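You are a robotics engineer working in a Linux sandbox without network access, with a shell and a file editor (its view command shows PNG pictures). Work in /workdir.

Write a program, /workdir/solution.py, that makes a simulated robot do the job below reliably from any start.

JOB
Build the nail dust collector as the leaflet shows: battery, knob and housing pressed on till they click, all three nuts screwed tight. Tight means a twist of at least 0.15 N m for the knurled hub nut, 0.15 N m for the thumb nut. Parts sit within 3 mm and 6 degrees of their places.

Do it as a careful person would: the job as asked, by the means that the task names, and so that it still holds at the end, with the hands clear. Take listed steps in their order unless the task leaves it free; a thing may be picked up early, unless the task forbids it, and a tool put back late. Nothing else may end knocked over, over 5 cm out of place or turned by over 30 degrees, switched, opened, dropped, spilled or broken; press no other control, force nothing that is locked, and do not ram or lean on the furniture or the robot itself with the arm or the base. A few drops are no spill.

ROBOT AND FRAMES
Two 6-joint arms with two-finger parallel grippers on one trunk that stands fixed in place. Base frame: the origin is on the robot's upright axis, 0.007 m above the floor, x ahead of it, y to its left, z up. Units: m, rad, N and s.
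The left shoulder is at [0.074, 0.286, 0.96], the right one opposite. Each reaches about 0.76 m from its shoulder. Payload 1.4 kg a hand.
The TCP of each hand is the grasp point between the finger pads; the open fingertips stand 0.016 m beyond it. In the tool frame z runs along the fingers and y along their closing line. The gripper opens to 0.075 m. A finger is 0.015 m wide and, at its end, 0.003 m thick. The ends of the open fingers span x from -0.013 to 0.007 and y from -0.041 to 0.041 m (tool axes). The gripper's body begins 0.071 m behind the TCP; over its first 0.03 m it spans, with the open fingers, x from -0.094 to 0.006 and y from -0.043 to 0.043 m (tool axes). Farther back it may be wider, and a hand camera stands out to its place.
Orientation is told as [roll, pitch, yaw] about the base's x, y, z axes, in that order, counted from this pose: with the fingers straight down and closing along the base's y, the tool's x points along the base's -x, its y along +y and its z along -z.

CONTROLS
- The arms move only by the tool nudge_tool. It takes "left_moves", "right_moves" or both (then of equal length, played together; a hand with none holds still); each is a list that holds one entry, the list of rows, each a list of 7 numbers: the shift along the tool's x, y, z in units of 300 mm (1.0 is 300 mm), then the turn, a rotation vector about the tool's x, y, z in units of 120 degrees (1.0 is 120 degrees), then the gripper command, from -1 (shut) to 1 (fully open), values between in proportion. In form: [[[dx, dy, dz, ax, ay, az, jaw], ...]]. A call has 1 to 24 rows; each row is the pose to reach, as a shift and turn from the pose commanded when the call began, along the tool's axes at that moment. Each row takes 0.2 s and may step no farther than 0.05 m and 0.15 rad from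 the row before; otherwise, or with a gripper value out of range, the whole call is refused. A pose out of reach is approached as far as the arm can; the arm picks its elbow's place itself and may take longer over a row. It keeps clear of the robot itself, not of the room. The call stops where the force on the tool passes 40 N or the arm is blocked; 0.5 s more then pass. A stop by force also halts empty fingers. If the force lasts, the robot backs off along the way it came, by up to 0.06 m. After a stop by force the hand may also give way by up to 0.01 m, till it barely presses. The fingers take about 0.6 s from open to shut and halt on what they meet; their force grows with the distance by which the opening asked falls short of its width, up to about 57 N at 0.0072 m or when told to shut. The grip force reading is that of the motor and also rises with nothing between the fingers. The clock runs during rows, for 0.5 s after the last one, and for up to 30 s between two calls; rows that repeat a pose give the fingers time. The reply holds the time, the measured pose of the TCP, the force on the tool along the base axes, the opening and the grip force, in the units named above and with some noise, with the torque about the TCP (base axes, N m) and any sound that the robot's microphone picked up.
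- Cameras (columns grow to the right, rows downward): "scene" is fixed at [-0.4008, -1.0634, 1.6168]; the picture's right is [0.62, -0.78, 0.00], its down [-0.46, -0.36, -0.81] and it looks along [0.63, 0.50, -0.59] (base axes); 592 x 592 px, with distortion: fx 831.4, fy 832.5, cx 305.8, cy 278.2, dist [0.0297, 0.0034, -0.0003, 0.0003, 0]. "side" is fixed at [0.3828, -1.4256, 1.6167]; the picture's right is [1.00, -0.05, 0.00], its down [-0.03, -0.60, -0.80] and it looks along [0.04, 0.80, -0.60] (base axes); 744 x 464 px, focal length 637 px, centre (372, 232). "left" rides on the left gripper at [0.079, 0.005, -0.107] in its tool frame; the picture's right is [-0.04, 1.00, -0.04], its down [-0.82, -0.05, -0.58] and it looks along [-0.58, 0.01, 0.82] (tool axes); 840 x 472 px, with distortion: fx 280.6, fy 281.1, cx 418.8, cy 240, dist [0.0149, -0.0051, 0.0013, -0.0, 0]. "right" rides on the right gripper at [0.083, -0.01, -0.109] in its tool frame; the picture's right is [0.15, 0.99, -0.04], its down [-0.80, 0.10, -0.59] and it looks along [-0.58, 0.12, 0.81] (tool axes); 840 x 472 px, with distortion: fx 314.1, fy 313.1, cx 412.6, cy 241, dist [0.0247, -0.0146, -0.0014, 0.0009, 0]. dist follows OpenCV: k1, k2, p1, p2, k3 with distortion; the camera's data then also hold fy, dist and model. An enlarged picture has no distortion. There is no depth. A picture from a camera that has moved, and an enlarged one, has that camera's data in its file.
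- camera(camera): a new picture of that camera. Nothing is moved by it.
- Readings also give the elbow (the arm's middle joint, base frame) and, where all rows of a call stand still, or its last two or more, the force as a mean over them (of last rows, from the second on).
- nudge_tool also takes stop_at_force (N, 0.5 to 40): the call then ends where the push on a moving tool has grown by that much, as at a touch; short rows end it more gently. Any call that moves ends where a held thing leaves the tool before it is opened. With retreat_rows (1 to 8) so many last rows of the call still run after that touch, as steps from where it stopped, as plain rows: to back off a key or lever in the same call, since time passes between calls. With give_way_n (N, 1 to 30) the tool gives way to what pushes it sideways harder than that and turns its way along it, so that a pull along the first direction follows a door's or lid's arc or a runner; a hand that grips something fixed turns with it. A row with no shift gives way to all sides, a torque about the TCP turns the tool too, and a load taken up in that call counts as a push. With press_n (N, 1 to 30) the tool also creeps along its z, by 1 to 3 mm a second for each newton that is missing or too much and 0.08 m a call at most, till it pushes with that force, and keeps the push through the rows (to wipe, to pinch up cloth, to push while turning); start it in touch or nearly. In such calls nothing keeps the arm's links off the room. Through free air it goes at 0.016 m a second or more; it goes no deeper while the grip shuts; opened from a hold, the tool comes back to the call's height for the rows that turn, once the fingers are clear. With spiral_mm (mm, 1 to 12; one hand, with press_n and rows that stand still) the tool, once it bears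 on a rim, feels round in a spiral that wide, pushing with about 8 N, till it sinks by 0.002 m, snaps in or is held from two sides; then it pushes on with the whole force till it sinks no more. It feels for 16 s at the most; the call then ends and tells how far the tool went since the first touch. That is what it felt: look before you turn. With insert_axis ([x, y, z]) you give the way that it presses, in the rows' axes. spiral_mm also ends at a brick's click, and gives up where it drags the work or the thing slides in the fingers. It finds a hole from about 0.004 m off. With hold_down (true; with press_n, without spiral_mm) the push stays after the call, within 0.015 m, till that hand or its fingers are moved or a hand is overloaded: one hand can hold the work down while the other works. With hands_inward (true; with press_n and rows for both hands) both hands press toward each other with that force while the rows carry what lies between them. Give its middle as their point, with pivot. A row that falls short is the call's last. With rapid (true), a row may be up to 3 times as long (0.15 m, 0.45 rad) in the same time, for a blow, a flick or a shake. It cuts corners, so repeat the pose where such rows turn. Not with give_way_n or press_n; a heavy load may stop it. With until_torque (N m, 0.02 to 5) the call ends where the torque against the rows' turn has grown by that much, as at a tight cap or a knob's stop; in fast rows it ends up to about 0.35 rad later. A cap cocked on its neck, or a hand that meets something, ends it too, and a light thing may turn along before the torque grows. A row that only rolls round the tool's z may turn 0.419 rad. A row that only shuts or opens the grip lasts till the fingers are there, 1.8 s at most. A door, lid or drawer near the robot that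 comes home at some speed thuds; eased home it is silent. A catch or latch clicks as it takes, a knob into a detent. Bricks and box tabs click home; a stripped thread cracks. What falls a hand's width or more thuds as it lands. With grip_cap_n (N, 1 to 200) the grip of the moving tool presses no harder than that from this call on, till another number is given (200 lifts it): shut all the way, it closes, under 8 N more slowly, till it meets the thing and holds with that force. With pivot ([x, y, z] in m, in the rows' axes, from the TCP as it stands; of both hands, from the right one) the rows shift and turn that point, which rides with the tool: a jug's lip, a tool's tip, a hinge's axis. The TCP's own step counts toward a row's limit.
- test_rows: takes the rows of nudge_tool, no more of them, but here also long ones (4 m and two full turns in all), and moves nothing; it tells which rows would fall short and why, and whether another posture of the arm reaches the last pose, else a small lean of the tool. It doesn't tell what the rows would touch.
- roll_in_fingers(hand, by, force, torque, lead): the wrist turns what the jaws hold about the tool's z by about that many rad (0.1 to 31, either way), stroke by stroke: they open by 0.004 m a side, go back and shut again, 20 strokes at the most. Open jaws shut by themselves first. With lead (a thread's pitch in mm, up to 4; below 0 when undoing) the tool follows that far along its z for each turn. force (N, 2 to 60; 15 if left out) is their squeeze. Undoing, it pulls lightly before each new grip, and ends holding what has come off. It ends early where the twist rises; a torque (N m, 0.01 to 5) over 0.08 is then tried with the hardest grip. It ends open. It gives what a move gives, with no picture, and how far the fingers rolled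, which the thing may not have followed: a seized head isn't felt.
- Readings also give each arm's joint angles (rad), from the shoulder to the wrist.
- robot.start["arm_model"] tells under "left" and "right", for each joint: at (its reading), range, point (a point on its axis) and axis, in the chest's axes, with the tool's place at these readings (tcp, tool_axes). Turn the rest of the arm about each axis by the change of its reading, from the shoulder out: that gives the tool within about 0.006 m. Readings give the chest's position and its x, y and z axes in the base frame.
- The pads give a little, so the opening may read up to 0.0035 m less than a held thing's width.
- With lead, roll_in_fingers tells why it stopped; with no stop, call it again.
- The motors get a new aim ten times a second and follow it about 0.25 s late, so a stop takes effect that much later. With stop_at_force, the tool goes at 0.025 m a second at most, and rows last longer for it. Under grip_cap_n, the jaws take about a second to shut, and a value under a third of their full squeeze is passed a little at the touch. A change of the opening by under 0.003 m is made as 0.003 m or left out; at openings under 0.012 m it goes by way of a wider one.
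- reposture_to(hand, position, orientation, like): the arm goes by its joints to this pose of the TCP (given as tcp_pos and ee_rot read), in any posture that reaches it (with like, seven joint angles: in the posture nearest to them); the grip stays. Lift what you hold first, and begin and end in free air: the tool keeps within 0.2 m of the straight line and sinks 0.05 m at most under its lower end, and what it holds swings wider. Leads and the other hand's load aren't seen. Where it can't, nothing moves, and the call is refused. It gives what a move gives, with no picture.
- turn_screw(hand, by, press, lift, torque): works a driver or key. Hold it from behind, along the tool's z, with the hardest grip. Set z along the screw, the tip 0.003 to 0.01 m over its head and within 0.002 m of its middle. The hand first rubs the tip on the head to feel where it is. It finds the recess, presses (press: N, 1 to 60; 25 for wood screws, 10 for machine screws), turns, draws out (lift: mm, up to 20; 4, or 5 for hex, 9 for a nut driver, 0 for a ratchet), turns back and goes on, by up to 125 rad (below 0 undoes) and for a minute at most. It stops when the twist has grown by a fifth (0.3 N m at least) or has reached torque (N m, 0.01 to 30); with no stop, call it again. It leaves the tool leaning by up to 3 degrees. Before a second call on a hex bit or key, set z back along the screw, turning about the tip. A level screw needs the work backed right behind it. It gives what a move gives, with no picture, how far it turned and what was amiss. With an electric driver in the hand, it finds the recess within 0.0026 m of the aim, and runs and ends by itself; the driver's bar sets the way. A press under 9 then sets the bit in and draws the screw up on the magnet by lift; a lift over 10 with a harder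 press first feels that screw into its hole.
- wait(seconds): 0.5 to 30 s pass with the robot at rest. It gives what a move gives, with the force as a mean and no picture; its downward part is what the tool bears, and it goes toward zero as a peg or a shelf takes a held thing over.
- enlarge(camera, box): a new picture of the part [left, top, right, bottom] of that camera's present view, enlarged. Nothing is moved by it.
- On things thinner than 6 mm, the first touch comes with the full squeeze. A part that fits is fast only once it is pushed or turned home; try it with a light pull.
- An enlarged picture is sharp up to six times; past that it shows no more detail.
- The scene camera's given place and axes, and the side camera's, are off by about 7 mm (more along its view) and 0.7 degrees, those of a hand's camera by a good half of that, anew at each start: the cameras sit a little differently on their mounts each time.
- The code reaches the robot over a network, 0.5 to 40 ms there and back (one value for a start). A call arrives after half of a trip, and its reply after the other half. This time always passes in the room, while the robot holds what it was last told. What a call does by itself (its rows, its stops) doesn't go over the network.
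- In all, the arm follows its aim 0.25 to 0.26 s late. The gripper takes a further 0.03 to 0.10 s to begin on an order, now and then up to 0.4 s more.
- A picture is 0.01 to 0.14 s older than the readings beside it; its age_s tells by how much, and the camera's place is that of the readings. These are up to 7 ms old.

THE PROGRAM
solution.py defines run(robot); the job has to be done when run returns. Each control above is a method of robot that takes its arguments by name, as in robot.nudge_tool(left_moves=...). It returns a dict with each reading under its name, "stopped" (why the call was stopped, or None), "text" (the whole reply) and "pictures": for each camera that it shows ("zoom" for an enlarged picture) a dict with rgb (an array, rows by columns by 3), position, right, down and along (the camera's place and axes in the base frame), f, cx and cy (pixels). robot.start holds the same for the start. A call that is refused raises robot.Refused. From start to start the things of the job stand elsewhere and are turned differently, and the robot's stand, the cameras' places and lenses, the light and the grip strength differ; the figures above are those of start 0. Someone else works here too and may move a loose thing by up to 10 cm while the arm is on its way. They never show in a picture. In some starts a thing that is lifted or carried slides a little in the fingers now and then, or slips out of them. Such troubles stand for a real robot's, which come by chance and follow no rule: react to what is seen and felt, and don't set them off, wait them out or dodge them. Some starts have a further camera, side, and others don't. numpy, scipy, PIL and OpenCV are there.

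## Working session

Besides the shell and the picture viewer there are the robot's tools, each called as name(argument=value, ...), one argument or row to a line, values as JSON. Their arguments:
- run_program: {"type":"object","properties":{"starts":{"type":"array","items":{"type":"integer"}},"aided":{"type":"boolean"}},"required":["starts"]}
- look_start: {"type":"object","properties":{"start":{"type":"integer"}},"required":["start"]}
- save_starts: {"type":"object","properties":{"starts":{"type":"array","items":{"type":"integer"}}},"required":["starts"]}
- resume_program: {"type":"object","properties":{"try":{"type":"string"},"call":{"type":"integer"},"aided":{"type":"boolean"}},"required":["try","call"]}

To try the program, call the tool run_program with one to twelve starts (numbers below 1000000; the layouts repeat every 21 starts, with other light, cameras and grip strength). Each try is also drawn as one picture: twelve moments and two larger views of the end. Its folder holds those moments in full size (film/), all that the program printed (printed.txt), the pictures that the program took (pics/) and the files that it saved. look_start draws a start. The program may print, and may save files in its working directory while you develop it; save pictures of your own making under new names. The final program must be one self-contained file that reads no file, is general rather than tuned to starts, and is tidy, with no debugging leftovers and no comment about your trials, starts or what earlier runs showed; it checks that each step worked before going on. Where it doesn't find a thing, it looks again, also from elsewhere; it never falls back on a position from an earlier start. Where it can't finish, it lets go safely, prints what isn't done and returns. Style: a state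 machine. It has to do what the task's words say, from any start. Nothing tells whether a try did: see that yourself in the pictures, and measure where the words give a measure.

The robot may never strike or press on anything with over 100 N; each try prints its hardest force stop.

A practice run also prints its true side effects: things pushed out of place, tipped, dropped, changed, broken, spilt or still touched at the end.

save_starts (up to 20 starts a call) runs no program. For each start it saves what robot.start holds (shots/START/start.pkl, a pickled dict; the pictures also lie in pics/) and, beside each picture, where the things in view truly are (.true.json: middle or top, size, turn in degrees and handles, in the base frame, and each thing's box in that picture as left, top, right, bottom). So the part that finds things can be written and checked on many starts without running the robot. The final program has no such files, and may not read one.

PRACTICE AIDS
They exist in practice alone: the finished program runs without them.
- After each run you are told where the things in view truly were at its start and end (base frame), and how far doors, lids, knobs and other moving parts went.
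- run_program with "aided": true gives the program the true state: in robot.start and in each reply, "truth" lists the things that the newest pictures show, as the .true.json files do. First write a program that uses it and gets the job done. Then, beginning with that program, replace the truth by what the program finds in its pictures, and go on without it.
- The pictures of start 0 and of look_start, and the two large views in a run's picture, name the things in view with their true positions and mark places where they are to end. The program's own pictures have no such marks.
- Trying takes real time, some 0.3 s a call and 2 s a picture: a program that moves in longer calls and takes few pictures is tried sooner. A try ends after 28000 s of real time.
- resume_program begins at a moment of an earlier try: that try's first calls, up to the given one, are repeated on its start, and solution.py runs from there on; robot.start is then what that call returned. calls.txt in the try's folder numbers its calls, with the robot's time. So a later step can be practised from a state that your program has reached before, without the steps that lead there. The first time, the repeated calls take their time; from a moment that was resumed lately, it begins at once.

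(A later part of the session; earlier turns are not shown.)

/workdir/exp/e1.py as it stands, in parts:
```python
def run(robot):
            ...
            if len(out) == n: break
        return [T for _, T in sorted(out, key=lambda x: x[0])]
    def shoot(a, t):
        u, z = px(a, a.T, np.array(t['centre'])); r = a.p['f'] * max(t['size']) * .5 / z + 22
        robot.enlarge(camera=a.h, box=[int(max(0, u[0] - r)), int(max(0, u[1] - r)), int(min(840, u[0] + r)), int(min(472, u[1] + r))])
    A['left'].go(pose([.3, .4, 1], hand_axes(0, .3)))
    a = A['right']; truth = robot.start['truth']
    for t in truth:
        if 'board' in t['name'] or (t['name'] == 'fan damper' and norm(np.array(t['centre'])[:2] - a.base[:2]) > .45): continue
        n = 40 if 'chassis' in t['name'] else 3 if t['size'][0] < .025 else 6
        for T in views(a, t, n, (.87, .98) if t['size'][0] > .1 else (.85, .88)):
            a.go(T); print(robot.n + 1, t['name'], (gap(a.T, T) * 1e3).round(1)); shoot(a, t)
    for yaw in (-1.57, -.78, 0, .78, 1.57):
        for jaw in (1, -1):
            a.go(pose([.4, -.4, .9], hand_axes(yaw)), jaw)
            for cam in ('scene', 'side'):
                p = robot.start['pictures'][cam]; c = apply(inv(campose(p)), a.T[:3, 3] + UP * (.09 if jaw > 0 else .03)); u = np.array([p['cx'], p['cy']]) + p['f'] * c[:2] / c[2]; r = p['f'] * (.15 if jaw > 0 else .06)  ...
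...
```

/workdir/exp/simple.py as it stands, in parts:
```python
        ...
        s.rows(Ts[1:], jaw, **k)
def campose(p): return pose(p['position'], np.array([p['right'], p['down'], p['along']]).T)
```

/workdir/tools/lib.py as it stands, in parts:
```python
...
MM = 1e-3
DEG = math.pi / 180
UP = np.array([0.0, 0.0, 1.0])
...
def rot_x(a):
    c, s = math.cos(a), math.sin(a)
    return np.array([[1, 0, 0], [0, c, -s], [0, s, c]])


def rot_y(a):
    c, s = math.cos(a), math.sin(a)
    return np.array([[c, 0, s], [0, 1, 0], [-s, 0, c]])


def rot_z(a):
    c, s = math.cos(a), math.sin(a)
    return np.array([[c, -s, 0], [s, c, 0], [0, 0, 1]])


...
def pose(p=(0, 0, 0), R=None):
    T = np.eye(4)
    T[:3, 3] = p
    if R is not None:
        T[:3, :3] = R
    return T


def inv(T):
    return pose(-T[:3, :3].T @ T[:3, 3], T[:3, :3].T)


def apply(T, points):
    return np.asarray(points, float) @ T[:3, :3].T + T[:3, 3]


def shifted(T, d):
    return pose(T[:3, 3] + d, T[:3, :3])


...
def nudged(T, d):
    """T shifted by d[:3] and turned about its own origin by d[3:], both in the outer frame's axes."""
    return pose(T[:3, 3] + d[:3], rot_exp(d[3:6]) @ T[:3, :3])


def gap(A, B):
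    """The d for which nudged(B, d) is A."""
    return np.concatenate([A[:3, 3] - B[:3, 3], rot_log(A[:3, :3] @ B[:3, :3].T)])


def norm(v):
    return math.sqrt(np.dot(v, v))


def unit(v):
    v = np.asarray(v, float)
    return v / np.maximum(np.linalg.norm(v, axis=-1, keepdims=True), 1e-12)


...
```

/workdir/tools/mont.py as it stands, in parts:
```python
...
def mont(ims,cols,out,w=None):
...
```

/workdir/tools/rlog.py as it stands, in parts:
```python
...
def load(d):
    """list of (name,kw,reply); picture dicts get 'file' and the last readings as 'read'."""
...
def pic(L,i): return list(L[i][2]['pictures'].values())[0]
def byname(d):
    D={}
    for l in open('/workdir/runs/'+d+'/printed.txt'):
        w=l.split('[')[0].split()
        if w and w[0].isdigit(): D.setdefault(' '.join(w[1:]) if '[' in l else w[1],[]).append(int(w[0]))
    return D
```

View /workdir/pics/a.png

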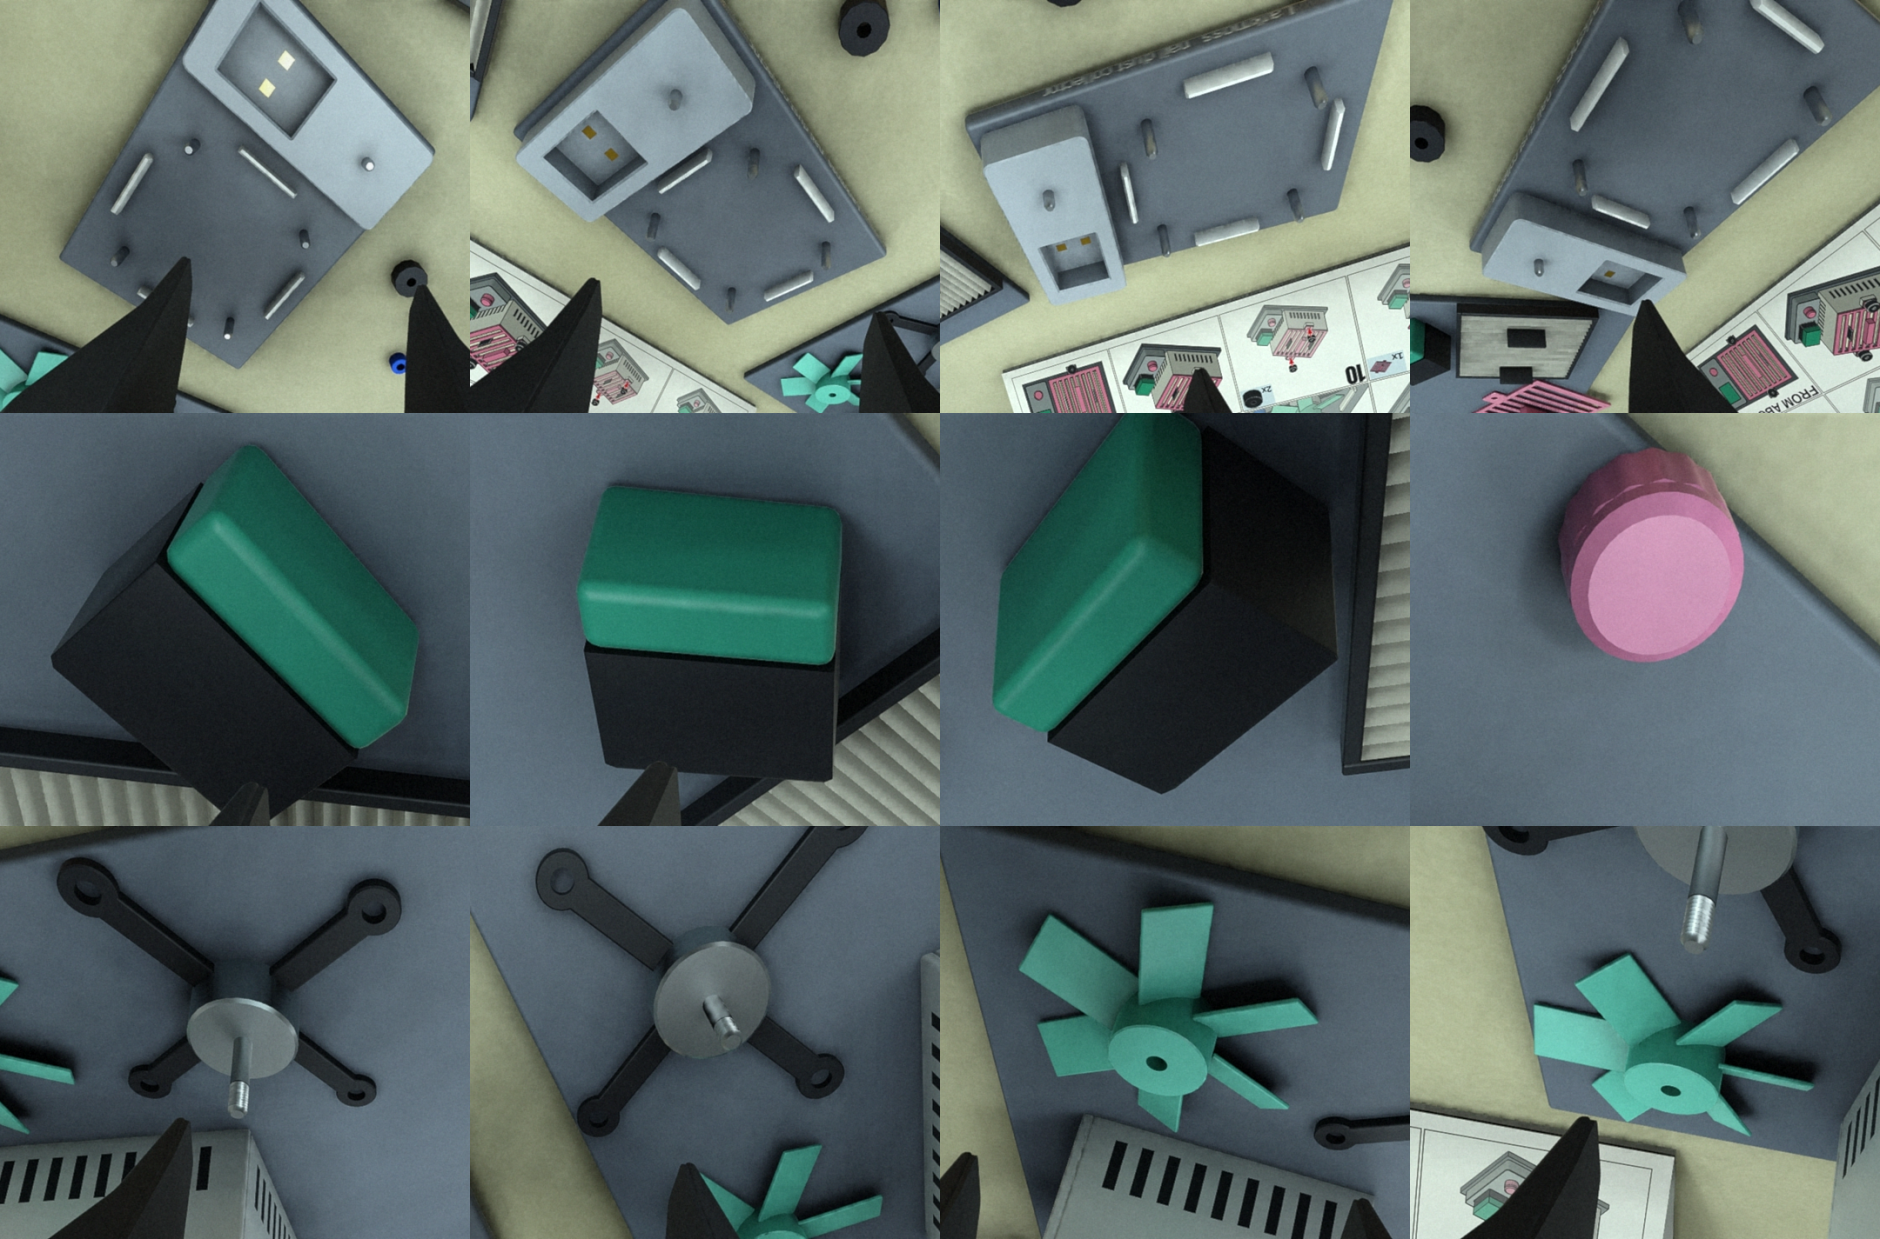

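View /workdir/pics/b.png

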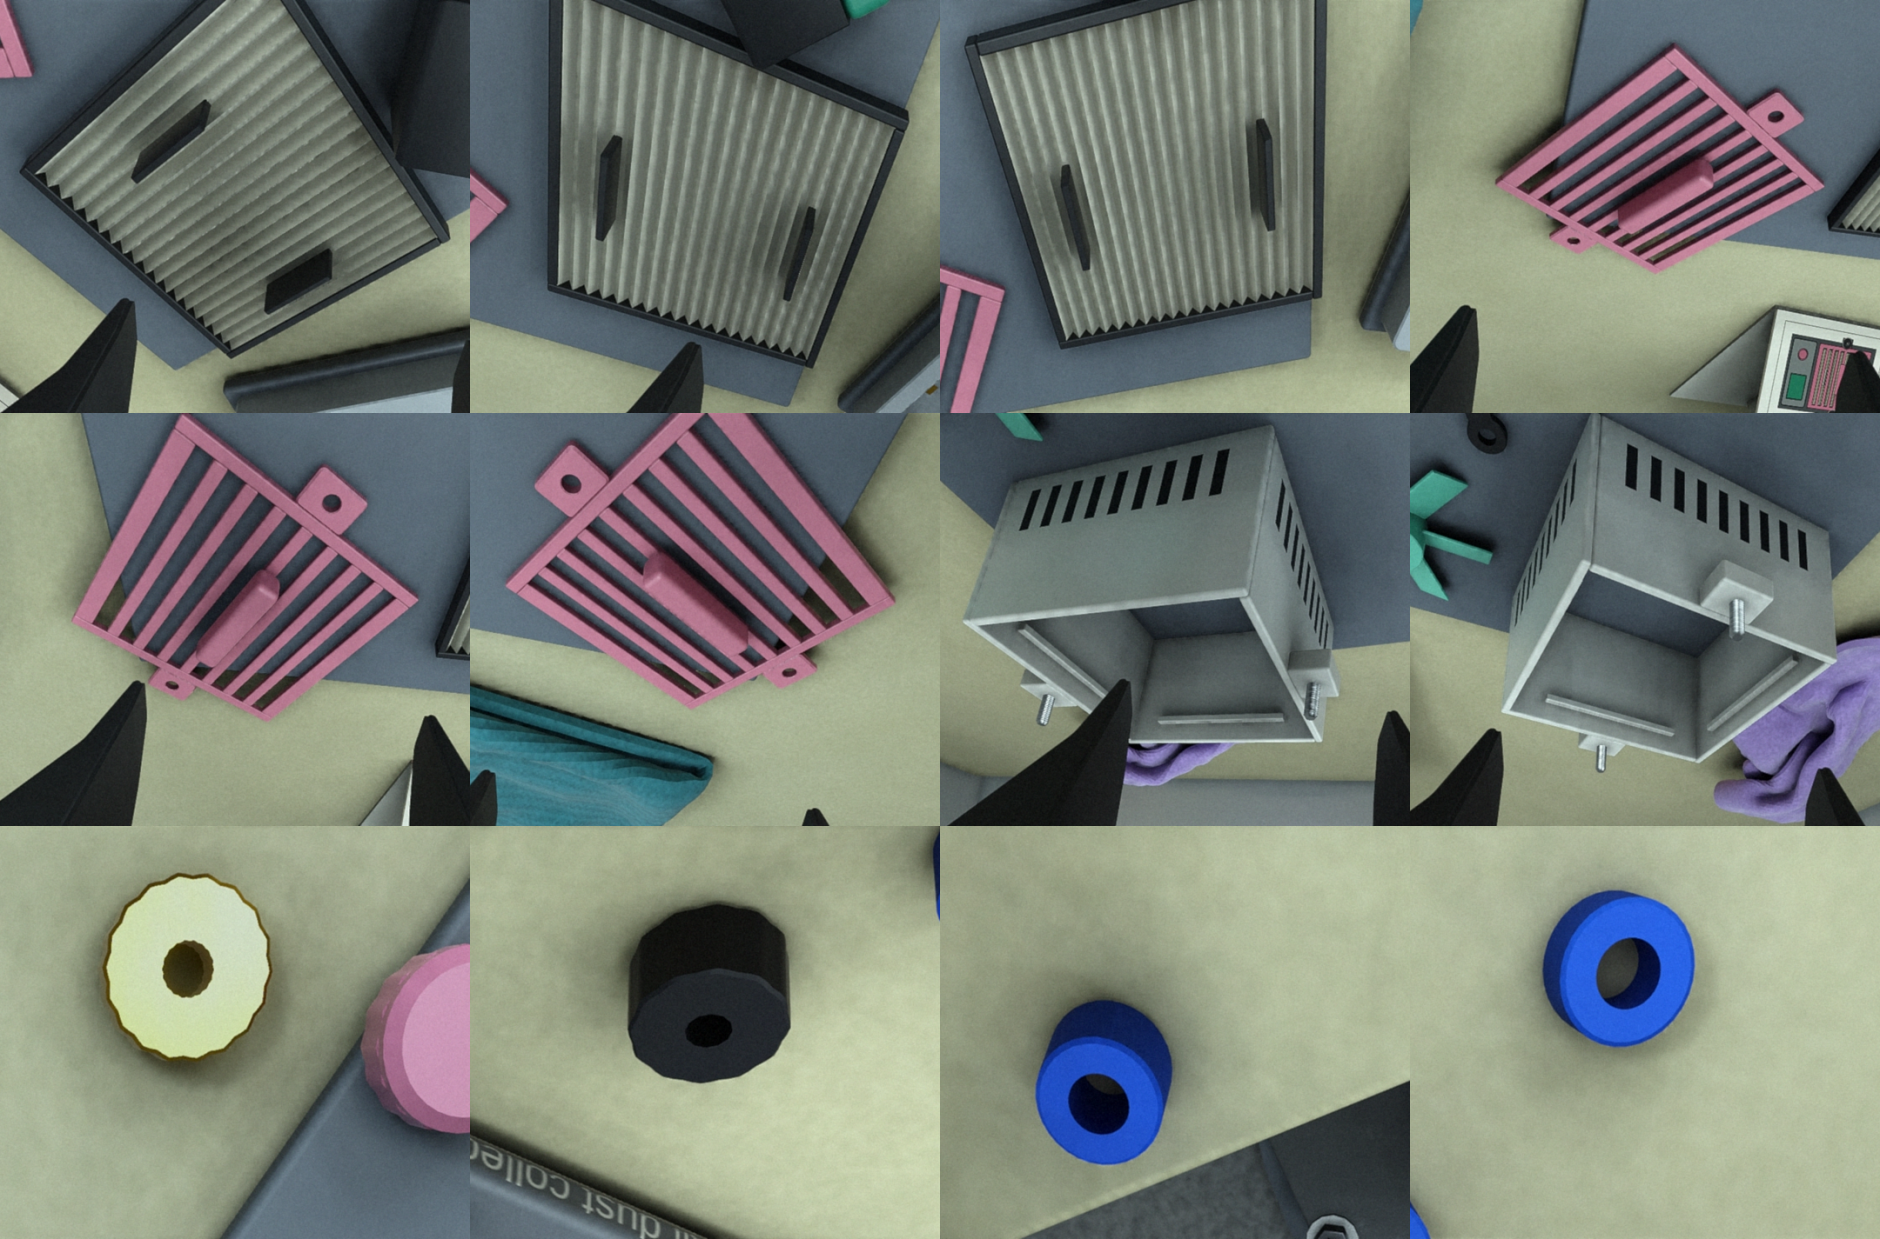

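```bash
cd /workdir; cat > src/20_shape.py <<'E'

# ---------------------------------------------------------------- shapes made of convex solids

BLACK, SLATE, GREY, WHITE, STEEL, BLUE, PINK, GREEN, BRASS, HOLE, CREASE = range(11)


class Shape:
    """Convex solids with sample points on their edges. It is described in mm and kept in m."""

    def __init__(self, spacing):
        self.spacing = spacing
        self.solids, self.samples = [], []

    def _edge(self, a, b, n1, n2, radius, material, side=0, owner=None):
        count = max(1, int(norm(b - a) / self.spacing + 0.37))
        owner = len(self.solids) if owner is None else owner
        for t in (np.arange(count) + 0.5) / count:
            self.samples.append([*(a + (b - a) * t), *unit(b - a), *n1, *n2, radius, side, material, owner])

    @staticmethod
    def _faces(low, high):
        """Outward normals of the sides, the bottom and the top between two rings, and a point of each."""
        sides = np.cross(np.roll(low + high, -1, 0) - low - high, np.roll(high - low, -1, 0) + high - low)
        normals = unit(np.vstack([sides] + [np.cross(r[1] - r[0], r[2] - r[1]) for r in (low, high)]))
        points = np.vstack([(np.roll(low + high, -1, 0) + low + high) / 4, low.mean(0), high.mean(0)])
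        normals *= np.sign(np.sum(normals * (points - (low + high).mean(0) / 2), 1))[:, None]
        return normals, points

    def _solid(self, low, high, material, grow=0.0):
        normals, points = self._faces(low, high)
        corners = np.vstack([low, high])
        corners = corners + grow * np.sign(corners - corners.mean(0))
        self.solids.append((normals, np.sum(normals * points, 1) + grow, material, corners))

    def prism(self, low, high, material, radius=0.0, edges="xyz"):
        """Edges: x and y name alternate edges of both rings, t those of the top ring, z those between the rings."""
        low, high = np.array(low, float), np.array(high, float)
        n, _ = self._faces(low, high)
        count = len(low)
        for i in range(count):
            j = (i + 1) % count
            if "xy"[i % 2] in edges:
                self._edge(low[i], low[j], n[i], n[-2], radius, material)
            if "xy"[i % 2] in edges or "t" in edges:
                self._edge(high[i], high[j], n[i], n[-1], radius, material)
            if "z" in edges:
                self._edge(low[j], high[j], n[i], n[j], radius, material)
        self._solid(low, high, material, radius)

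    def box(self, x, y, z, material, radius=0.0, edges="xyz", place=np.eye(4)):
        (x0, x1), (y0, y1), (z0, z1) = [(min(s) + radius, max(s) - radius) for s in (x, y, z)]
        rings = [apply(place, [(x0, y0, h), (x1, y0, h), (x1, y1, h), (x0, y1, h)]) for h in (z0, z1)]
        self.prism(*rings, material, radius, edges)

    def _rim(self, centre, radius, flat, outward, material, owner=None):
        count = max(12, int(2 * math.pi * radius / self.spacing + 0.37))
        for a in np.arange(count) * 2 * math.pi / count:
            R = rot_z(a)
            p = np.array(centre, float) + R[:, 0] * radius
            self._edge(p - R[:, 1] * 0.01, p + R[:, 1] * 0.01, UP * flat, R @ outward, 0.0, material, owner=owner)

    def cylinder(self, x, y, z, radius, material, top_radius=None, edges="btz"):
        """Edges: b names the bottom rim, t the top rim, z the sides."""
        top_radius = top_radius or radius
        outward = unit([z[1] - z[0], 0, radius - top_radius])
        if "b" in edges:
            self._rim((x, y, z[0]), radius, -1, outward, material)
        if "t" in edges:
            self._rim((x, y, z[1]), top_radius, 1, outward, material)
        if "z" in edges:
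            for side in (-1, 1):
                self._edge(np.array([x, y, z[0]]), np.array([x, y, z[1]]), UP, UP, radius, material, side)
        ring = np.array([rot_z(a)[:, 0] for a in np.arange(14) * math.pi / 7])
        self._solid(ring * radius + (x, y, z[0]), ring * top_radius + (x, y, z[1]), material)

    def hole(self, x, y, z, radius, facing=1):
        self._rim((x, y, z), radius, facing, np.array([1.0, 0, 0]), HOLE, owner=-1)

    def patch(self, x, y, z, material, place=np.eye(4)):
        """A rectangle drawn on a face that looks along z."""
        ring = apply(place, [(x[0], y[0], z), (x[1], y[0], z), (x[1], y[1], z), (x[0], y[1], z)])
        for a, b in zip(ring, np.roll(ring, -1, 0)):
            self._edge(a, b, place[:3, 2], unit((a + b) / 2 - ring.mean(0)), 0.0, material, owner=-1)

    def done(self):
        s = np.array(self.samples).reshape(-1, 16)
        s = s[np.random.default_rng(0).permutation(len(s))]
        self.anchor, self.tangent, self.n1, self.n2 = s[:, 0:3] * MM, s[:, 3:6], s[:, 6:9], s[:, 9:12]
        self.radius, self.side = s[:, 12] * MM, s[:, 13]
        self.material, self.owner = s[:, 14].astype(int), s[:, 15].astype(int)
        self.normals = np.vstack([solid[0] for solid in self.solids])
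        self.offsets = np.concatenate([solid[1] for solid in self.solids]) * MM
        self.first = np.cumsum([0] + [len(solid[1]) for solid in self.solids[:-1]])
        self.materials = np.array([solid[2] for solid in self.solids])
        self.corners = np.vstack([solid[3] for solid in self.solids]) * MM
        self.low, self.high = self.corners.min(0), self.corners.max(0)
        self.middle = (self.low + self.high) / 2
        self.extent = np.linalg.norm(self.corners - self.middle, axis=1).max()
        return self

    def hits(self, eye, points):
        """For each solid and ray from the eye, where the ray enters: 1 is at its point, inf is a miss."""
        along = (self.normals @ (points - eye).T).astype(np.float32)
        along[np.abs(along) < 1e-9] = 1e-9
        t = (self.offsets - self.normals @ eye).astype(np.float32)[:, None] / along
        inward, outward = np.where(along < 0, t, -np.inf), np.where(along > 0, t, np.inf)
        spans = list(zip(self.first, [*self.first[1:], None]))
        enter = np.array([inward[a:b].max(0) for a, b in spans])
        leave = np.array([outward[a:b].min(0) for a, b in spans])
        return np.where((enter < leave) & (enter > 0), enter, np.inf)

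    def distance(self, points):
        """How far at least the points are from the shape; below zero inside it."""
        beyond = points @ self.normals.T - self.offsets
        return np.maximum.reduceat(beyond, self.first, axis=1).min(1)

    def outline(self, eye):
        """Edge points as seen from the eye: places, directions across the edge, materials, and which are in view."""
        ray = eye - self.anchor
        across = np.cross(self.tangent, ray)
        clear = np.linalg.norm(across, axis=1)
        across, ray = unit(across), unit(ray)
        f1, f2 = np.sum(self.n1 * ray, 1), np.sum(self.n2 * ray, 1)
        drawn, smooth = self.owner < 0, self.side != 0
        outward = np.where(drawn[:, None], self.n2, self.n1 + self.n2)
        across *= np.where(smooth, self.side, np.sign(np.sum(across * outward, 1) + 1e-9))[:, None]
        crease = ~drawn & ~smooth & (f1 > 0.15) & (f2 > 0.15) & (self.radius < 1.1 * MM)
        shown = np.where(drawn, f1 > 0.2, np.where(smooth, clear > 2.5 * self.radius, (f1 * f2 < 0) | crease))
        grazing = np.minimum(self.radius / np.maximum(clear, 1e-9), 0.9)[:, None]
        toward = unit(ray - self.tangent * np.sum(ray * self.tangent, 1)[:, None])
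        points = self.anchor + self.radius[:, None] * np.where(
            crease[:, None], unit(outward), across * np.sqrt(1 - grazing ** 2) + toward * grazing)
        return points, across, np.where(crease, CREASE, self.material), shown

E
cat > src/30_vision.py <<'E'

# ---------------------------------------------------------------- pictures and edge fitting

def ramp(x, low, high):
    return np.clip((x - low) / (high - low), 0, 1)


def likeness(rgb, material):
    """How well colours suit a material (0 to 1), and a value that falls where the material ends."""
    r, g, b = np.moveaxis(np.log(rgb + 12), -1, 0)
    light = (r + g + b) / 3
    tint = np.maximum(np.abs(r - g), np.abs(b - g) * 0.8)
    if material == BLUE:
        value = b - (r + g) / 2
        return ramp(value, 0.3, 0.55) * ramp(b - g, 0.15, 0.3), value
    if material == PINK:
        return ramp(r - g, 0.1, 0.22) * ramp(b - g + 0.25 * (r - g), -0.05, 0.05), r - g + 0.5 * (b - g)
    if material == GREEN:
        return ramp(g - r, 0.14, 0.3) * ramp(g - b, -0.14, -0.03), g - r + 0.3 * (g - b)
    if material == BRASS:
        return np.maximum(ramp(r - b, 0.5, 0.8), ramp(light, 5.2, 5.4) * ramp(r - b, 0.05, 0.2)), None
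    if material == BLACK:
        return ramp(-light, -4.75, -4.25) * ramp(-tint, -0.4, -0.25), -light
    if material == SLATE:
        return ramp(-tint, -0.35, -0.2) * ramp(b - r, -0.35, -0.15), b - r - light
    if material == GREY:
        return ramp(-tint, -0.3, -0.17) * ramp(light, 3.9, 4.4) * ramp(b - r, -0.35, -0.2), None
    if material == WHITE:
        return ramp(-tint, -0.3, -0.17) * ramp(light, 4.0, 4.6), light
    return np.ones_like(light), (-light if material == HOLE else None)


def contrast(inside, outside):
    step = inside - outside
    grey = step.mean(-1, keepdims=True)
    return np.sqrt(grey[..., 0] ** 2 + np.sum((step - grey) ** 2, -1))


def edge_response(inside, outside, material):
    """How much two colours look like the inside and the outside of an edge of that material (0 to 1)."""
    strength = (contrast(inside, outside) / (3.0 + 0.02 * (inside + outside).mean(-1))) ** 2
    suits, value = likeness(inside, material)
    response = strength / (strength + 2) * (0.25 + 0.75 * suits)
    if value is not None:
        response *= 0.15 + 0.85 * ramp(value - likeness(outside, material)[1], -0.02, 0.04)
    return response


class View:
    """An undistorted picture."""

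    def __init__(self, picture, gain=1.0):
        self.rgb = picture["rgb"].astype(np.float32) * np.float32(gain)
        self.f = picture["f"]
        self.centre = np.array([picture["cx"], picture["cy"]]) - 0.5
        self.size = np.array(self.rgb.shape[1::-1])
        self.blurred = {}

    def project(self, points):
        return points[..., :2] / np.maximum(points[..., 2:], 1e-3) * self.f + self.centre

    def ray(self, uv):
        return np.append((np.asarray(uv) - self.centre) / self.f, 1.0)

    def contains(self, uv, border=3):
        return np.all((uv > border) & (uv < self.size - 1 - border), -1)

    def colours(self, uv, blur):
        blur = round(blur, 1)
        if blur not in self.blurred:
            self.blurred[blur] = cv2.GaussianBlur(self.rgb, (0, 0), blur)
        return cv2.remap(self.blurred[blur], uv.astype(np.float32), None, cv2.INTER_LINEAR,
                         borderMode=cv2.BORDER_REPLICATE)


class Outline:
    """The edge points of a shape that a view shows. T and the others' poses are in the camera's frame."""

    def __init__(self, view, shape, scale, T, others=(), most=400, clip=True):
        eye = inv(T)[:3, 3] / scale
        points, across, material, shown = shape.outline(eye)
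        self.share = 1 / max(shown.sum(), 1)
        seen = apply(T, points * scale)
        shown &= seen[:, 2] > 0.03
        if clip:
            shown &= view.contains(view.project(seen))
        index = np.flatnonzero(shown)[:3 * most]
        self.share *= shown.sum() / max(len(index), 1)
        points, across, material = points[index], across[index], material[index]
        reach = np.linalg.norm(points - eye, axis=1)
        hidden, behind = np.zeros(len(index), bool), None
        for side in (-0.3 * MM, 0.5 * MM):
            probe = points + across * side
            hits, materials = [shape.hits(eye, probe)], [shape.materials]
            solid = np.flatnonzero(shape.owner[index] >= 0)
            hits[0][shape.owner[index][solid], solid] = np.inf
            probe = apply(T, probe * scale)
            for other, other_scale, other_T in others:
                middle = apply(other_T, other.middle * other_scale)
                if len(index) and np.linalg.norm(np.cross(unit(probe), middle), axis=1).min() < other.extent * other_scale:
                    back = inv(other_T)
                    hits.append(other.hits(back[:3, 3] / other_scale, apply(back, probe) / other_scale))
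                    materials.append(other.materials)
            hits = np.vstack(hits)
            nearest = (hits.min(0) - 1) * reach
            hidden |= nearest < np.where(shape.owner[index] < 0, -3 * MM, -1.2 * MM)
            behind = np.where(np.isfinite(nearest), np.concatenate(materials)[hits.argmin(0)], -1)
        material = np.where(behind == material, CREASE, material)
        self.share *= np.sum(~hidden)
        keep = np.flatnonzero(~hidden)[:most]
        self.index, self.points, self.material = index[keep], points[keep] * scale, material[keep]
        self.weight = np.where(self.material == CREASE, 0.4, np.where(self.material == STEEL, 0.6, 1.0))
        self.uv = view.project(apply(T, self.points))
        along = view.project(apply(T, self.points + shape.tangent[self.index] * 1e-4)) - self.uv
        out = view.project(apply(T, self.points + across[keep] * 1e-4)) - self.uv
        normal = unit(along[:, ::-1] * (1, -1))
        self.normal = normal * np.sign(np.sum(normal * out, 1) + 1e-12)[:, None]


def edge_candidates(view, outline, step, count):
    """Along each point's normal, the four best edges: their distances in pixels and their responses."""
    n = outline.normal
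    uv = outline.uv[:, None] + n[:, None] * (np.arange(-count - 2, count + 3) * step)[None, :, None]
    sideways = (n[:, ::-1] * (1, -1))[:, None] * step * 1.7
    colours = sum(view.colours(uv + sideways * k, 0.8 * step) for k in (-1, 0, 1)) / 3
    slope = contrast(colours[:, :-2], colours[:, 2:])
    before, here, after = slope[:, :-2], slope[:, 1:-1], slope[:, 2:]
    response = np.zeros_like(here)
    for material in np.unique(outline.material):
        rows = outline.material == material
        response[rows] = edge_response(colours[rows, :-4], colours[rows, 4:], material)
    response *= (here >= before) & (here > after)
    place = np.arange(-count, count + 1) + np.clip((after - before) / (4 * here - 2 * (before + after) + 1e-6), -1, 1)
    best = np.argsort(-response, 1)[:, :4]
    return np.take_along_axis(place, best, 1) * step, np.take_along_axis(response, best, 1)


def edge_jacobian(view, outline, T):
    """How the points move along their normals as T is nudged."""
    arm = outline.points @ T[:3, :3].T
    p = arm + T[:3, 3]
    n = outline.normal
    g = np.column_stack([n, -np.sum(n * p[:, :2], 1) / p[:, 2]]) * (view.f / p[:, 2:])
    return np.hstack([g, np.cross(arm, g)]), np.sum((view.project(p) - outline.uv) * n, 1)


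class Fit:
    """A shape's pose in the camera's frame, drawn to the picture's edges from a start within reach pixels."""

    def __init__(self, view, shape, scale, start, expected, covariance, others=(), reach=12.0):
        self.T, self.score, self.share, self.count = start, 0.0, 0.0, 0
        firmness = np.linalg.inv(covariance)
        reaches = [reach / 2.5 ** k for k in range(4) if reach / 2.5 ** k > 5.5] + [5.0, 4.0]
        for reach in reaches:
            outline = Outline(view, shape, scale, self.T, others, 500 if reach < 4.5 else 250)
            if len(outline.uv) < 20:
                return
            step = max(1.0, round(reach / 10))
            places, responses = edge_candidates(view, outline, step, int(reach / step) + 1)
            for sigma in np.geomspace(reach / 2.5, reach / 5, 5):
                J, moved = edge_jacobian(view, outline, self.T)
                misses = places - moved[:, None]
                odds = responses ** 2 * np.exp(-0.5 * (misses / sigma) ** 2)
                total = odds.sum(1)
                miss = np.sum(odds * misses, 1) / (total + 1e-9)
                weight = outline.weight * total / (total + 0.1) / sigma ** 2 * min(1.0, 80 / len(miss))
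                self.information, pull = J.T @ (J * weight[:, None]), J.T @ (weight * miss)
                change = np.linalg.solve(self.information + firmness, pull + firmness @ gap(expected, self.T))
                self.T, self.pull = nudged(self.T, change), pull - self.information @ change
        slack = max(1.2, 0.25 * MM * view.f / norm(self.T[:3, 3]))
        self.matched = np.max(responses * np.exp(-0.5 * (misses / slack) ** 2), 1)
        self.score = float(np.average(self.matched, weights=outline.weight))
        self.outline, self.share, self.count = outline, outline.share, len(miss)


def search(view, shape, scale, poses, radius, others=(), best=3, cells=70):
    """Slides the outline of each pose over the picture by up to radius (m). Gives the best (score, pose, reach)."""
    outlines = [(T, Outline(view, shape, scale, T, others, 110, clip=False)) for T in poses]
    outlines = [(T, o) for T, o in outlines if len(o.uv) > 15]
    if not outlines:
        return []
    middle = apply(poses[0], shape.middle * scale)
    per_metre = view.f / max(middle[2], 0.05)
    step = max(1.0, min(2 * shape.extent / 24, max(2 * shape.extent / cells, 0.8 * MM)) * per_metre)
    span = int(radius * per_metre / step) + 1
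    every = np.vstack([o.uv for _, o in outlines]).clip(-0.5 * view.size, 1.5 * view.size)
    origin = every.min(0) - (span + 1) * step
    width, height = ((every.max(0) - origin) / step).astype(int) + span + 3
    grid = origin + np.stack(np.meshgrid(np.arange(width), np.arange(height)), -1) * step
    inside = view.contains(grid, 0)
    maps = {}

    def response_map(material, direction):
        if (material, direction) not in maps:
            n = rot_z(direction * math.pi / 8)[:2, 0] * step
            a, b, c, d = (view.colours(grid + k, 0.6 * step) for k in (-1.2 * n, 1.2 * n, n[::-1] * (1, -1), n[::-1] * (-1, 1)))
            across, along = contrast(a, b), contrast(c, d)
            response = edge_response(a, b, material) * across ** 2 / (across ** 2 + 5 * along ** 2 + 20)
            maps[material, direction] = np.where(inside, response, np.float32(0.2))
        return maps[material, direction]

    found = []
    for T, outline in outlines:
        cell = np.rint((outline.uv.clip(-0.5 * view.size, 1.5 * view.size) - origin) / step).astype(int) - span
        directions = np.rint(np.arctan2(outline.normal[:, 1], outline.normal[:, 0]) * 8 / math.pi).astype(int) % 16
        total = np.zeros((2 * span + 1, 2 * span + 1), np.float32)
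        for (u, v), direction, material, weight in zip(cell.tolist(), directions.tolist(), outline.material.tolist(),
                                                       (outline.weight / outline.weight.sum()).tolist()):
            total += weight * response_map(material, direction)[v:v + 2 * span + 1, u:u + 2 * span + 1]
        peaks = np.argwhere(total == cv2.dilate(total, np.ones((5, 5), np.uint8)))
        centre = apply(T, shape.middle * scale)
        for v, u in peaks[np.argsort(-total[peaks[:, 0], peaks[:, 1]])[:best]]:
            to = view.ray(view.project(centre) + (np.array([u, v]) - span) * step) * centre[2]
            found.append((float(total[v, u]), shifted(T, to - centre), 3.0 * step + 3))
    return sorted(found, key=lambda item: -item[0])[:best]

E
cat > tools/devmodels.py <<'E'
from lib import *
def pm(h,c=0): return (c-h,c+h)
def chassis(p):
    s=Shape(2.5)
    s.box(pm(100),pm(p('W',70)),(p('z0',2),12),SLATE,p('r',3))
    s.box((p('px0',38),p('px1',94)),pm(p('pw',65)),(0,p('ph',32)),GREY,p('pr',5),edges='z') if 0 else None
    x0,x1,w,h,r=p('px0',38),p('px1',94),p('pw',65),p('ph',32),p('pr',5)
    s.box((x0,x1),pm(w-r),(12,h),GREY,edges='y'); s.box((x0+r,x1-r),pm(w),(12,h),GREY,edges='x')
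    for x in(x0+r,x1-r):
        for y in pm(w-r): s.cylinder(x,y,(12,h),r,GREY,edges='z')
    s.patch(pm(p('bw',17.5),p('bx',66)),pm(p('bl',23.5),p('by',28)),h,HOLE)
    s.cylinder(p('kx',66),p('ky',-35),(h,p('kh',44)-2),p('kr',3),STEEL,edges='bz'); s.cylinder(p('kx',66),p('ky',-35),(p('kh',44)-2,p('kh',44)),p('kr',3),STEEL,p('kr2',1.8),edges='t')
    for k in range(4):
        F=pose((p('fx',-30),0,0),rot_z(k*math.pi/2))
        x,y,_=apply(F,(p('po',41),p('po',41),0))
        s.cylinder(x,y,(12,p('poh',36)-2),p('por',2.7),STEEL,edges='z'); s.cylinder(x,y,(p('poh',36)-2,p('poh',36)),p('por',2.7),STEEL,p('por2',1.6),edges='t')
        s.box(pm(p('ct',2.2),p('cx',55)),pm(p('cl',20)),(10,p('ch',22)),WHITE,1.5,place=F)
    return s.done()
def housing(p):
    s=Shape(3); a=p('a',62);t=p('t',3);h=p('h',72)
    for k in range(4):
        F=pose(R=rot_z(k*math.pi/2))
        s.prism(*[apply(F,[(a-t,t-a,z),(a,-a,z),(a,a,z),(a-t,a-t,z)]) for z in(0,h)],GREY,edges='y')
        s._edge(apply(F,(a,a,0)),apply(F,(a,a,h)),F[:3,0],F[:3,1],0,GREY,owner=len(s.solids)-1)
        s.box((p('l0',55),a-t),pm(p('ll',40)),(p('lz0',58),p('lz1',61)),GREY,edges='y',place=F)
        for i in range(-4,5):
            s.patch((-p('v1',30),-p('v0',8)),pm(p('vw',2.2),i*p('vp',11)),a,BLACK,F@pose(R=rot_y(math.pi/2)))
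    for k in(-1,1):
        s.box(pm(p('ew',11)),(k*a,k*p('e1',80)),(p('ez',64),p('ez1',72)),GREY)
        s.cylinder(0,k*p('sy',71),(h,p('sh',90)-1.5),p('sr',2.7),STEEL,edges='bz');s.cylinder(0,k*p('sy',71),(p('sh',90)-1.5,p('sh',90)),p('sr',2.7),STEEL,1.7,edges='t')
    return s.done()
def filter_(p):
    s=Shape(2.5); a=p('a',57.5);t=p('t',4);h=p('h',8)
    for k in range(4):
        F=pose(R=rot_z(k*math.pi/2))
        s.prism(*[apply(F,[(a-t,t-a,z),(a,-a,z),(a,a,z),(a-t,a-t,z)]) for z in(0,h)],BLACK,edges='y')
    s.box(pm(a-t),pm(a-t),(0,h-1.5),WHITE,edges='')
    for k in(-1,1): s.box(pm(p('tt',1.5),k*p('tx',35)),pm(p('tl',13)),(0,p('th',26)),BLACK)
    return s.done()
def grille(p):
    s=Shape(2.5); a=p('a',62);b=p('b',62);h=p('h',4);w=p('w',6)
    for k in(-1,1):
        s.box(pm(a),(k*(b-w),k*b),(0,h),PINK,edges='x')
        s.box((k*p('si',53),k*a),pm(b-w),(0,h),PINK,edges='y')
        s.box(pm(p('ew',11)),(k*(b-3),k*p('e1',80)),(0,h),PINK,1.2)
        s.hole(0,k*p('sy',71),h,p('hr',3.4))
    for i in range(-3,4): s.box(pm(p('bw',2.7),i*p('bp',14)),pm(b-w),(0,p('bh',4)),PINK,edges='y')
    s.box(pm(p('hw',6)),pm(p('hl',24)),(p('h0',4),p('hh',18)),PINK,2.5)
    return s.done()
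def motor(p):
    s=Shape(1.5); d=p('d',58);h=p('h',4)
    for k in range(4):
        F=pose(R=rot_z((k+.5)*math.pi/2)); x,y,_=apply(F,(d,0,0))
        s.box((p('r',16)-1,d-p('er',7)+1.5),pm(p('w',4.5)),(0,p('ah',4)),BLACK,edges='x',place=F)
        s.cylinder(x,y,(0,h),p('er',7),BLACK); s._rim((x,y,h),p('hr',3.3),1,np.array([-1.,0,0]),CREASE,-1)
    s.cylinder(0,0,(p('b0',0),p('bh',22)),p('r',16),STEEL)
    s.cylinder(0,0,(p('bh',22),p('sh',47)-1.5),p('sr',2.7),STEEL,edges='z');s.cylinder(0,0,(p('sh',47)-1.5,p('sh',47)),p('sr',2.7),STEEL,1.7,edges='t')
    return s.done()
def impeller(p):
    s=Shape(1.5)
    s.cylinder(0,0,(0,p('h',18)),p('r',15),GREEN); s.hole(0,0,p('h',18),p('hr',3.2))
    for k in range(6):
        s.box((p('r',15)-1.5,p('R',46)),pm(p('w',10)),pm(p('t',1)),GREEN,place=pose((0,0,p('z',8)),rot_z(k*math.pi/3)@rot_x(p('a',35)*DEG)))
    return s.done()
def battery(p):
    s=Shape(1.5)
    s.box(pm(p('a',17)),pm(p('b',23)),(0,p('h',30)),BLACK)
    s.box(pm(p('ca',16.5)),pm(p('cb',22.5)),(p('c0',29),p('ch',44)),GREEN,p('r',3))
    return s.done()
def knob(p):
    s=Shape(.7)
    s.cylinder(0,0,(0,p('h1',14.5)),p('r',11),PINK); s.cylinder(0,0,(p('h1',14.5),p('h',16)),p('r',11),PINK,p('r2',9),edges='t')
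    return s.done()
def ring(r,h,hr,m):
    def f(p):
        s=Shape(.6); s.cylinder(0,0,(0,p('h',h)),p('r',r),m); s.hole(0,0,p('h',h),p('hr',hr)); s.hole(0,0,0,p('hr',hr),-1); return s.done()
    return f
B={'collector chassis':chassis,'fan housing':housing,'pleated filter':filter_,'top grille':grille,'fan motor':motor,'impeller':impeller,'battery pack':battery,'speed knob':knob,'fan damper':ring(7,11,3.2,BLUE),'knurled hub nut':ring(10.8,12,3.2,BRASS),'thumb nut':ring(11.3,13,3.2,BLACK)}
class P(dict):
    def __call__(s,k,v): return s.setdefault(k,float(v))
def campose(p):
    U,_,V=np.linalg.svd(np.array([p['right'],p['down'],p['along']]).T); return pose(p['position'],U@V)
def view(p):
    p=dict(p); p['rgb']=cv2.imread(p['file'])[...,::-1]; return View(p)
def draw(v,shape,scale,T,others=(),fit=None,z=1):
    im=cv2.resize(np.ascontiguousarray(v.rgb[...,::-1]).clip(0,255).astype(np.uint8),None,fx=z,fy=z,interpolation=cv2.INTER_CUBIC)
    o=Outline(v,shape,scale,T,others,2000)
    for u,m in zip(o.uv,o.material): cv2.circle(im,tuple((((u+.5)*z-.5)*16).astype(int).tolist()),16,(0,255,255) if m==CREASE else (0,0,255),-1,cv2.LINE_AA,4)
    return im
def truepose(t,shape,sc):
    R=rot_z(t['yaw']*DEG)
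    return pose(np.array(t['centre'])-R@shape.middle*sc,R)
E
./b; cat > /tmp/t.py <<'E'
import sys,time; sys.path.insert(0,'tools')
from rlog import *; from mont import mont; from devmodels import *
L=load('007_start13'); D=byname('007_start13'); sc=1.025; ims=[]
for n,k in [('collector chassis',0),('collector chassis',25),('fan housing',0),('pleated filter',0),('top grille',2),('fan motor',0),('impeller',0),('speed knob',0),('knurled hub nut',1)]:
    sh=B[n](P()); p=pic(L,D[n][k]); v=view(p); t=[t for t in L[0][2]['truth'] if t['name']==n][0]
    T=inv(campose(p))@truepose(t,sh,sc)
    t0=time.time(); c=search(v,sh,sc,[T],.025); t1=time.time()
    f=Fit(v,sh,sc,c[0][1],T,np.diag([.02]*3+[.1]*3)**2,reach=c[0][2]*1.5)
    print(n,[round(x[0],2) for x in c],round(f.score,2),(gap(f.T,T)*1e3).round(1),round(t1-t0,2),round(time.time()-t1,2))
    ims.append(draw(v,sh,sc,f.T)[:,110:-110])
mont(ims,3,'pics/a.png')
E
export OMP_NUM_THREADS=1; python3 /tmp/t.py
```

```text
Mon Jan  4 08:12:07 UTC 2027
collector chassis [0.44] 0.56 [  0.8  -0.1   6.6 -13.   40.  -84.9] 0.05 0.05
collector chassis [0.51, 0.28, 0.27] 0.53 [ -1.7  -3.6   1.1 -32.1  70.6 -59.4] 0.04 0.03
fan housing [0.32, 0.28, 0.28] 0.71 [ -3.7   7.2   8.7   2.7  45.  -64.6] 0.03 0.02
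pleated filter [0.45, 0.3, 0.24] 0.74 [  0.2   0.3   5.4  17.7  58.  -66.1] 0.03 0.02
top grille [0.6, 0.57, 0.48] 0.73 [ -1.4  -1.6   3.5   6.2  49.1 -79.5] 0.02 0.02
fan motor [0.39, 0.24, 0.18] 0.57 [ -2.5   3.2  12.    5.9  60.1 -72. ] 0.05 0.02
impeller [0.34, 0.32, 0.31] 0.36 [ -4.9  -2.8   6.6 -27.5  56.7 -53.8] 0.05 0.02
speed knob [0.74, 0.15, 0.15] 0.74 [-0.4 -8.  -1.1 15.6 -0.7  1.8] 0.06 0.02
knurled hub nut [0.7, 0.24, 0.19] 0.75 [ -5.1   2.9   8.9   7.6 -13.1 -24.3] 0.06 0.02
```

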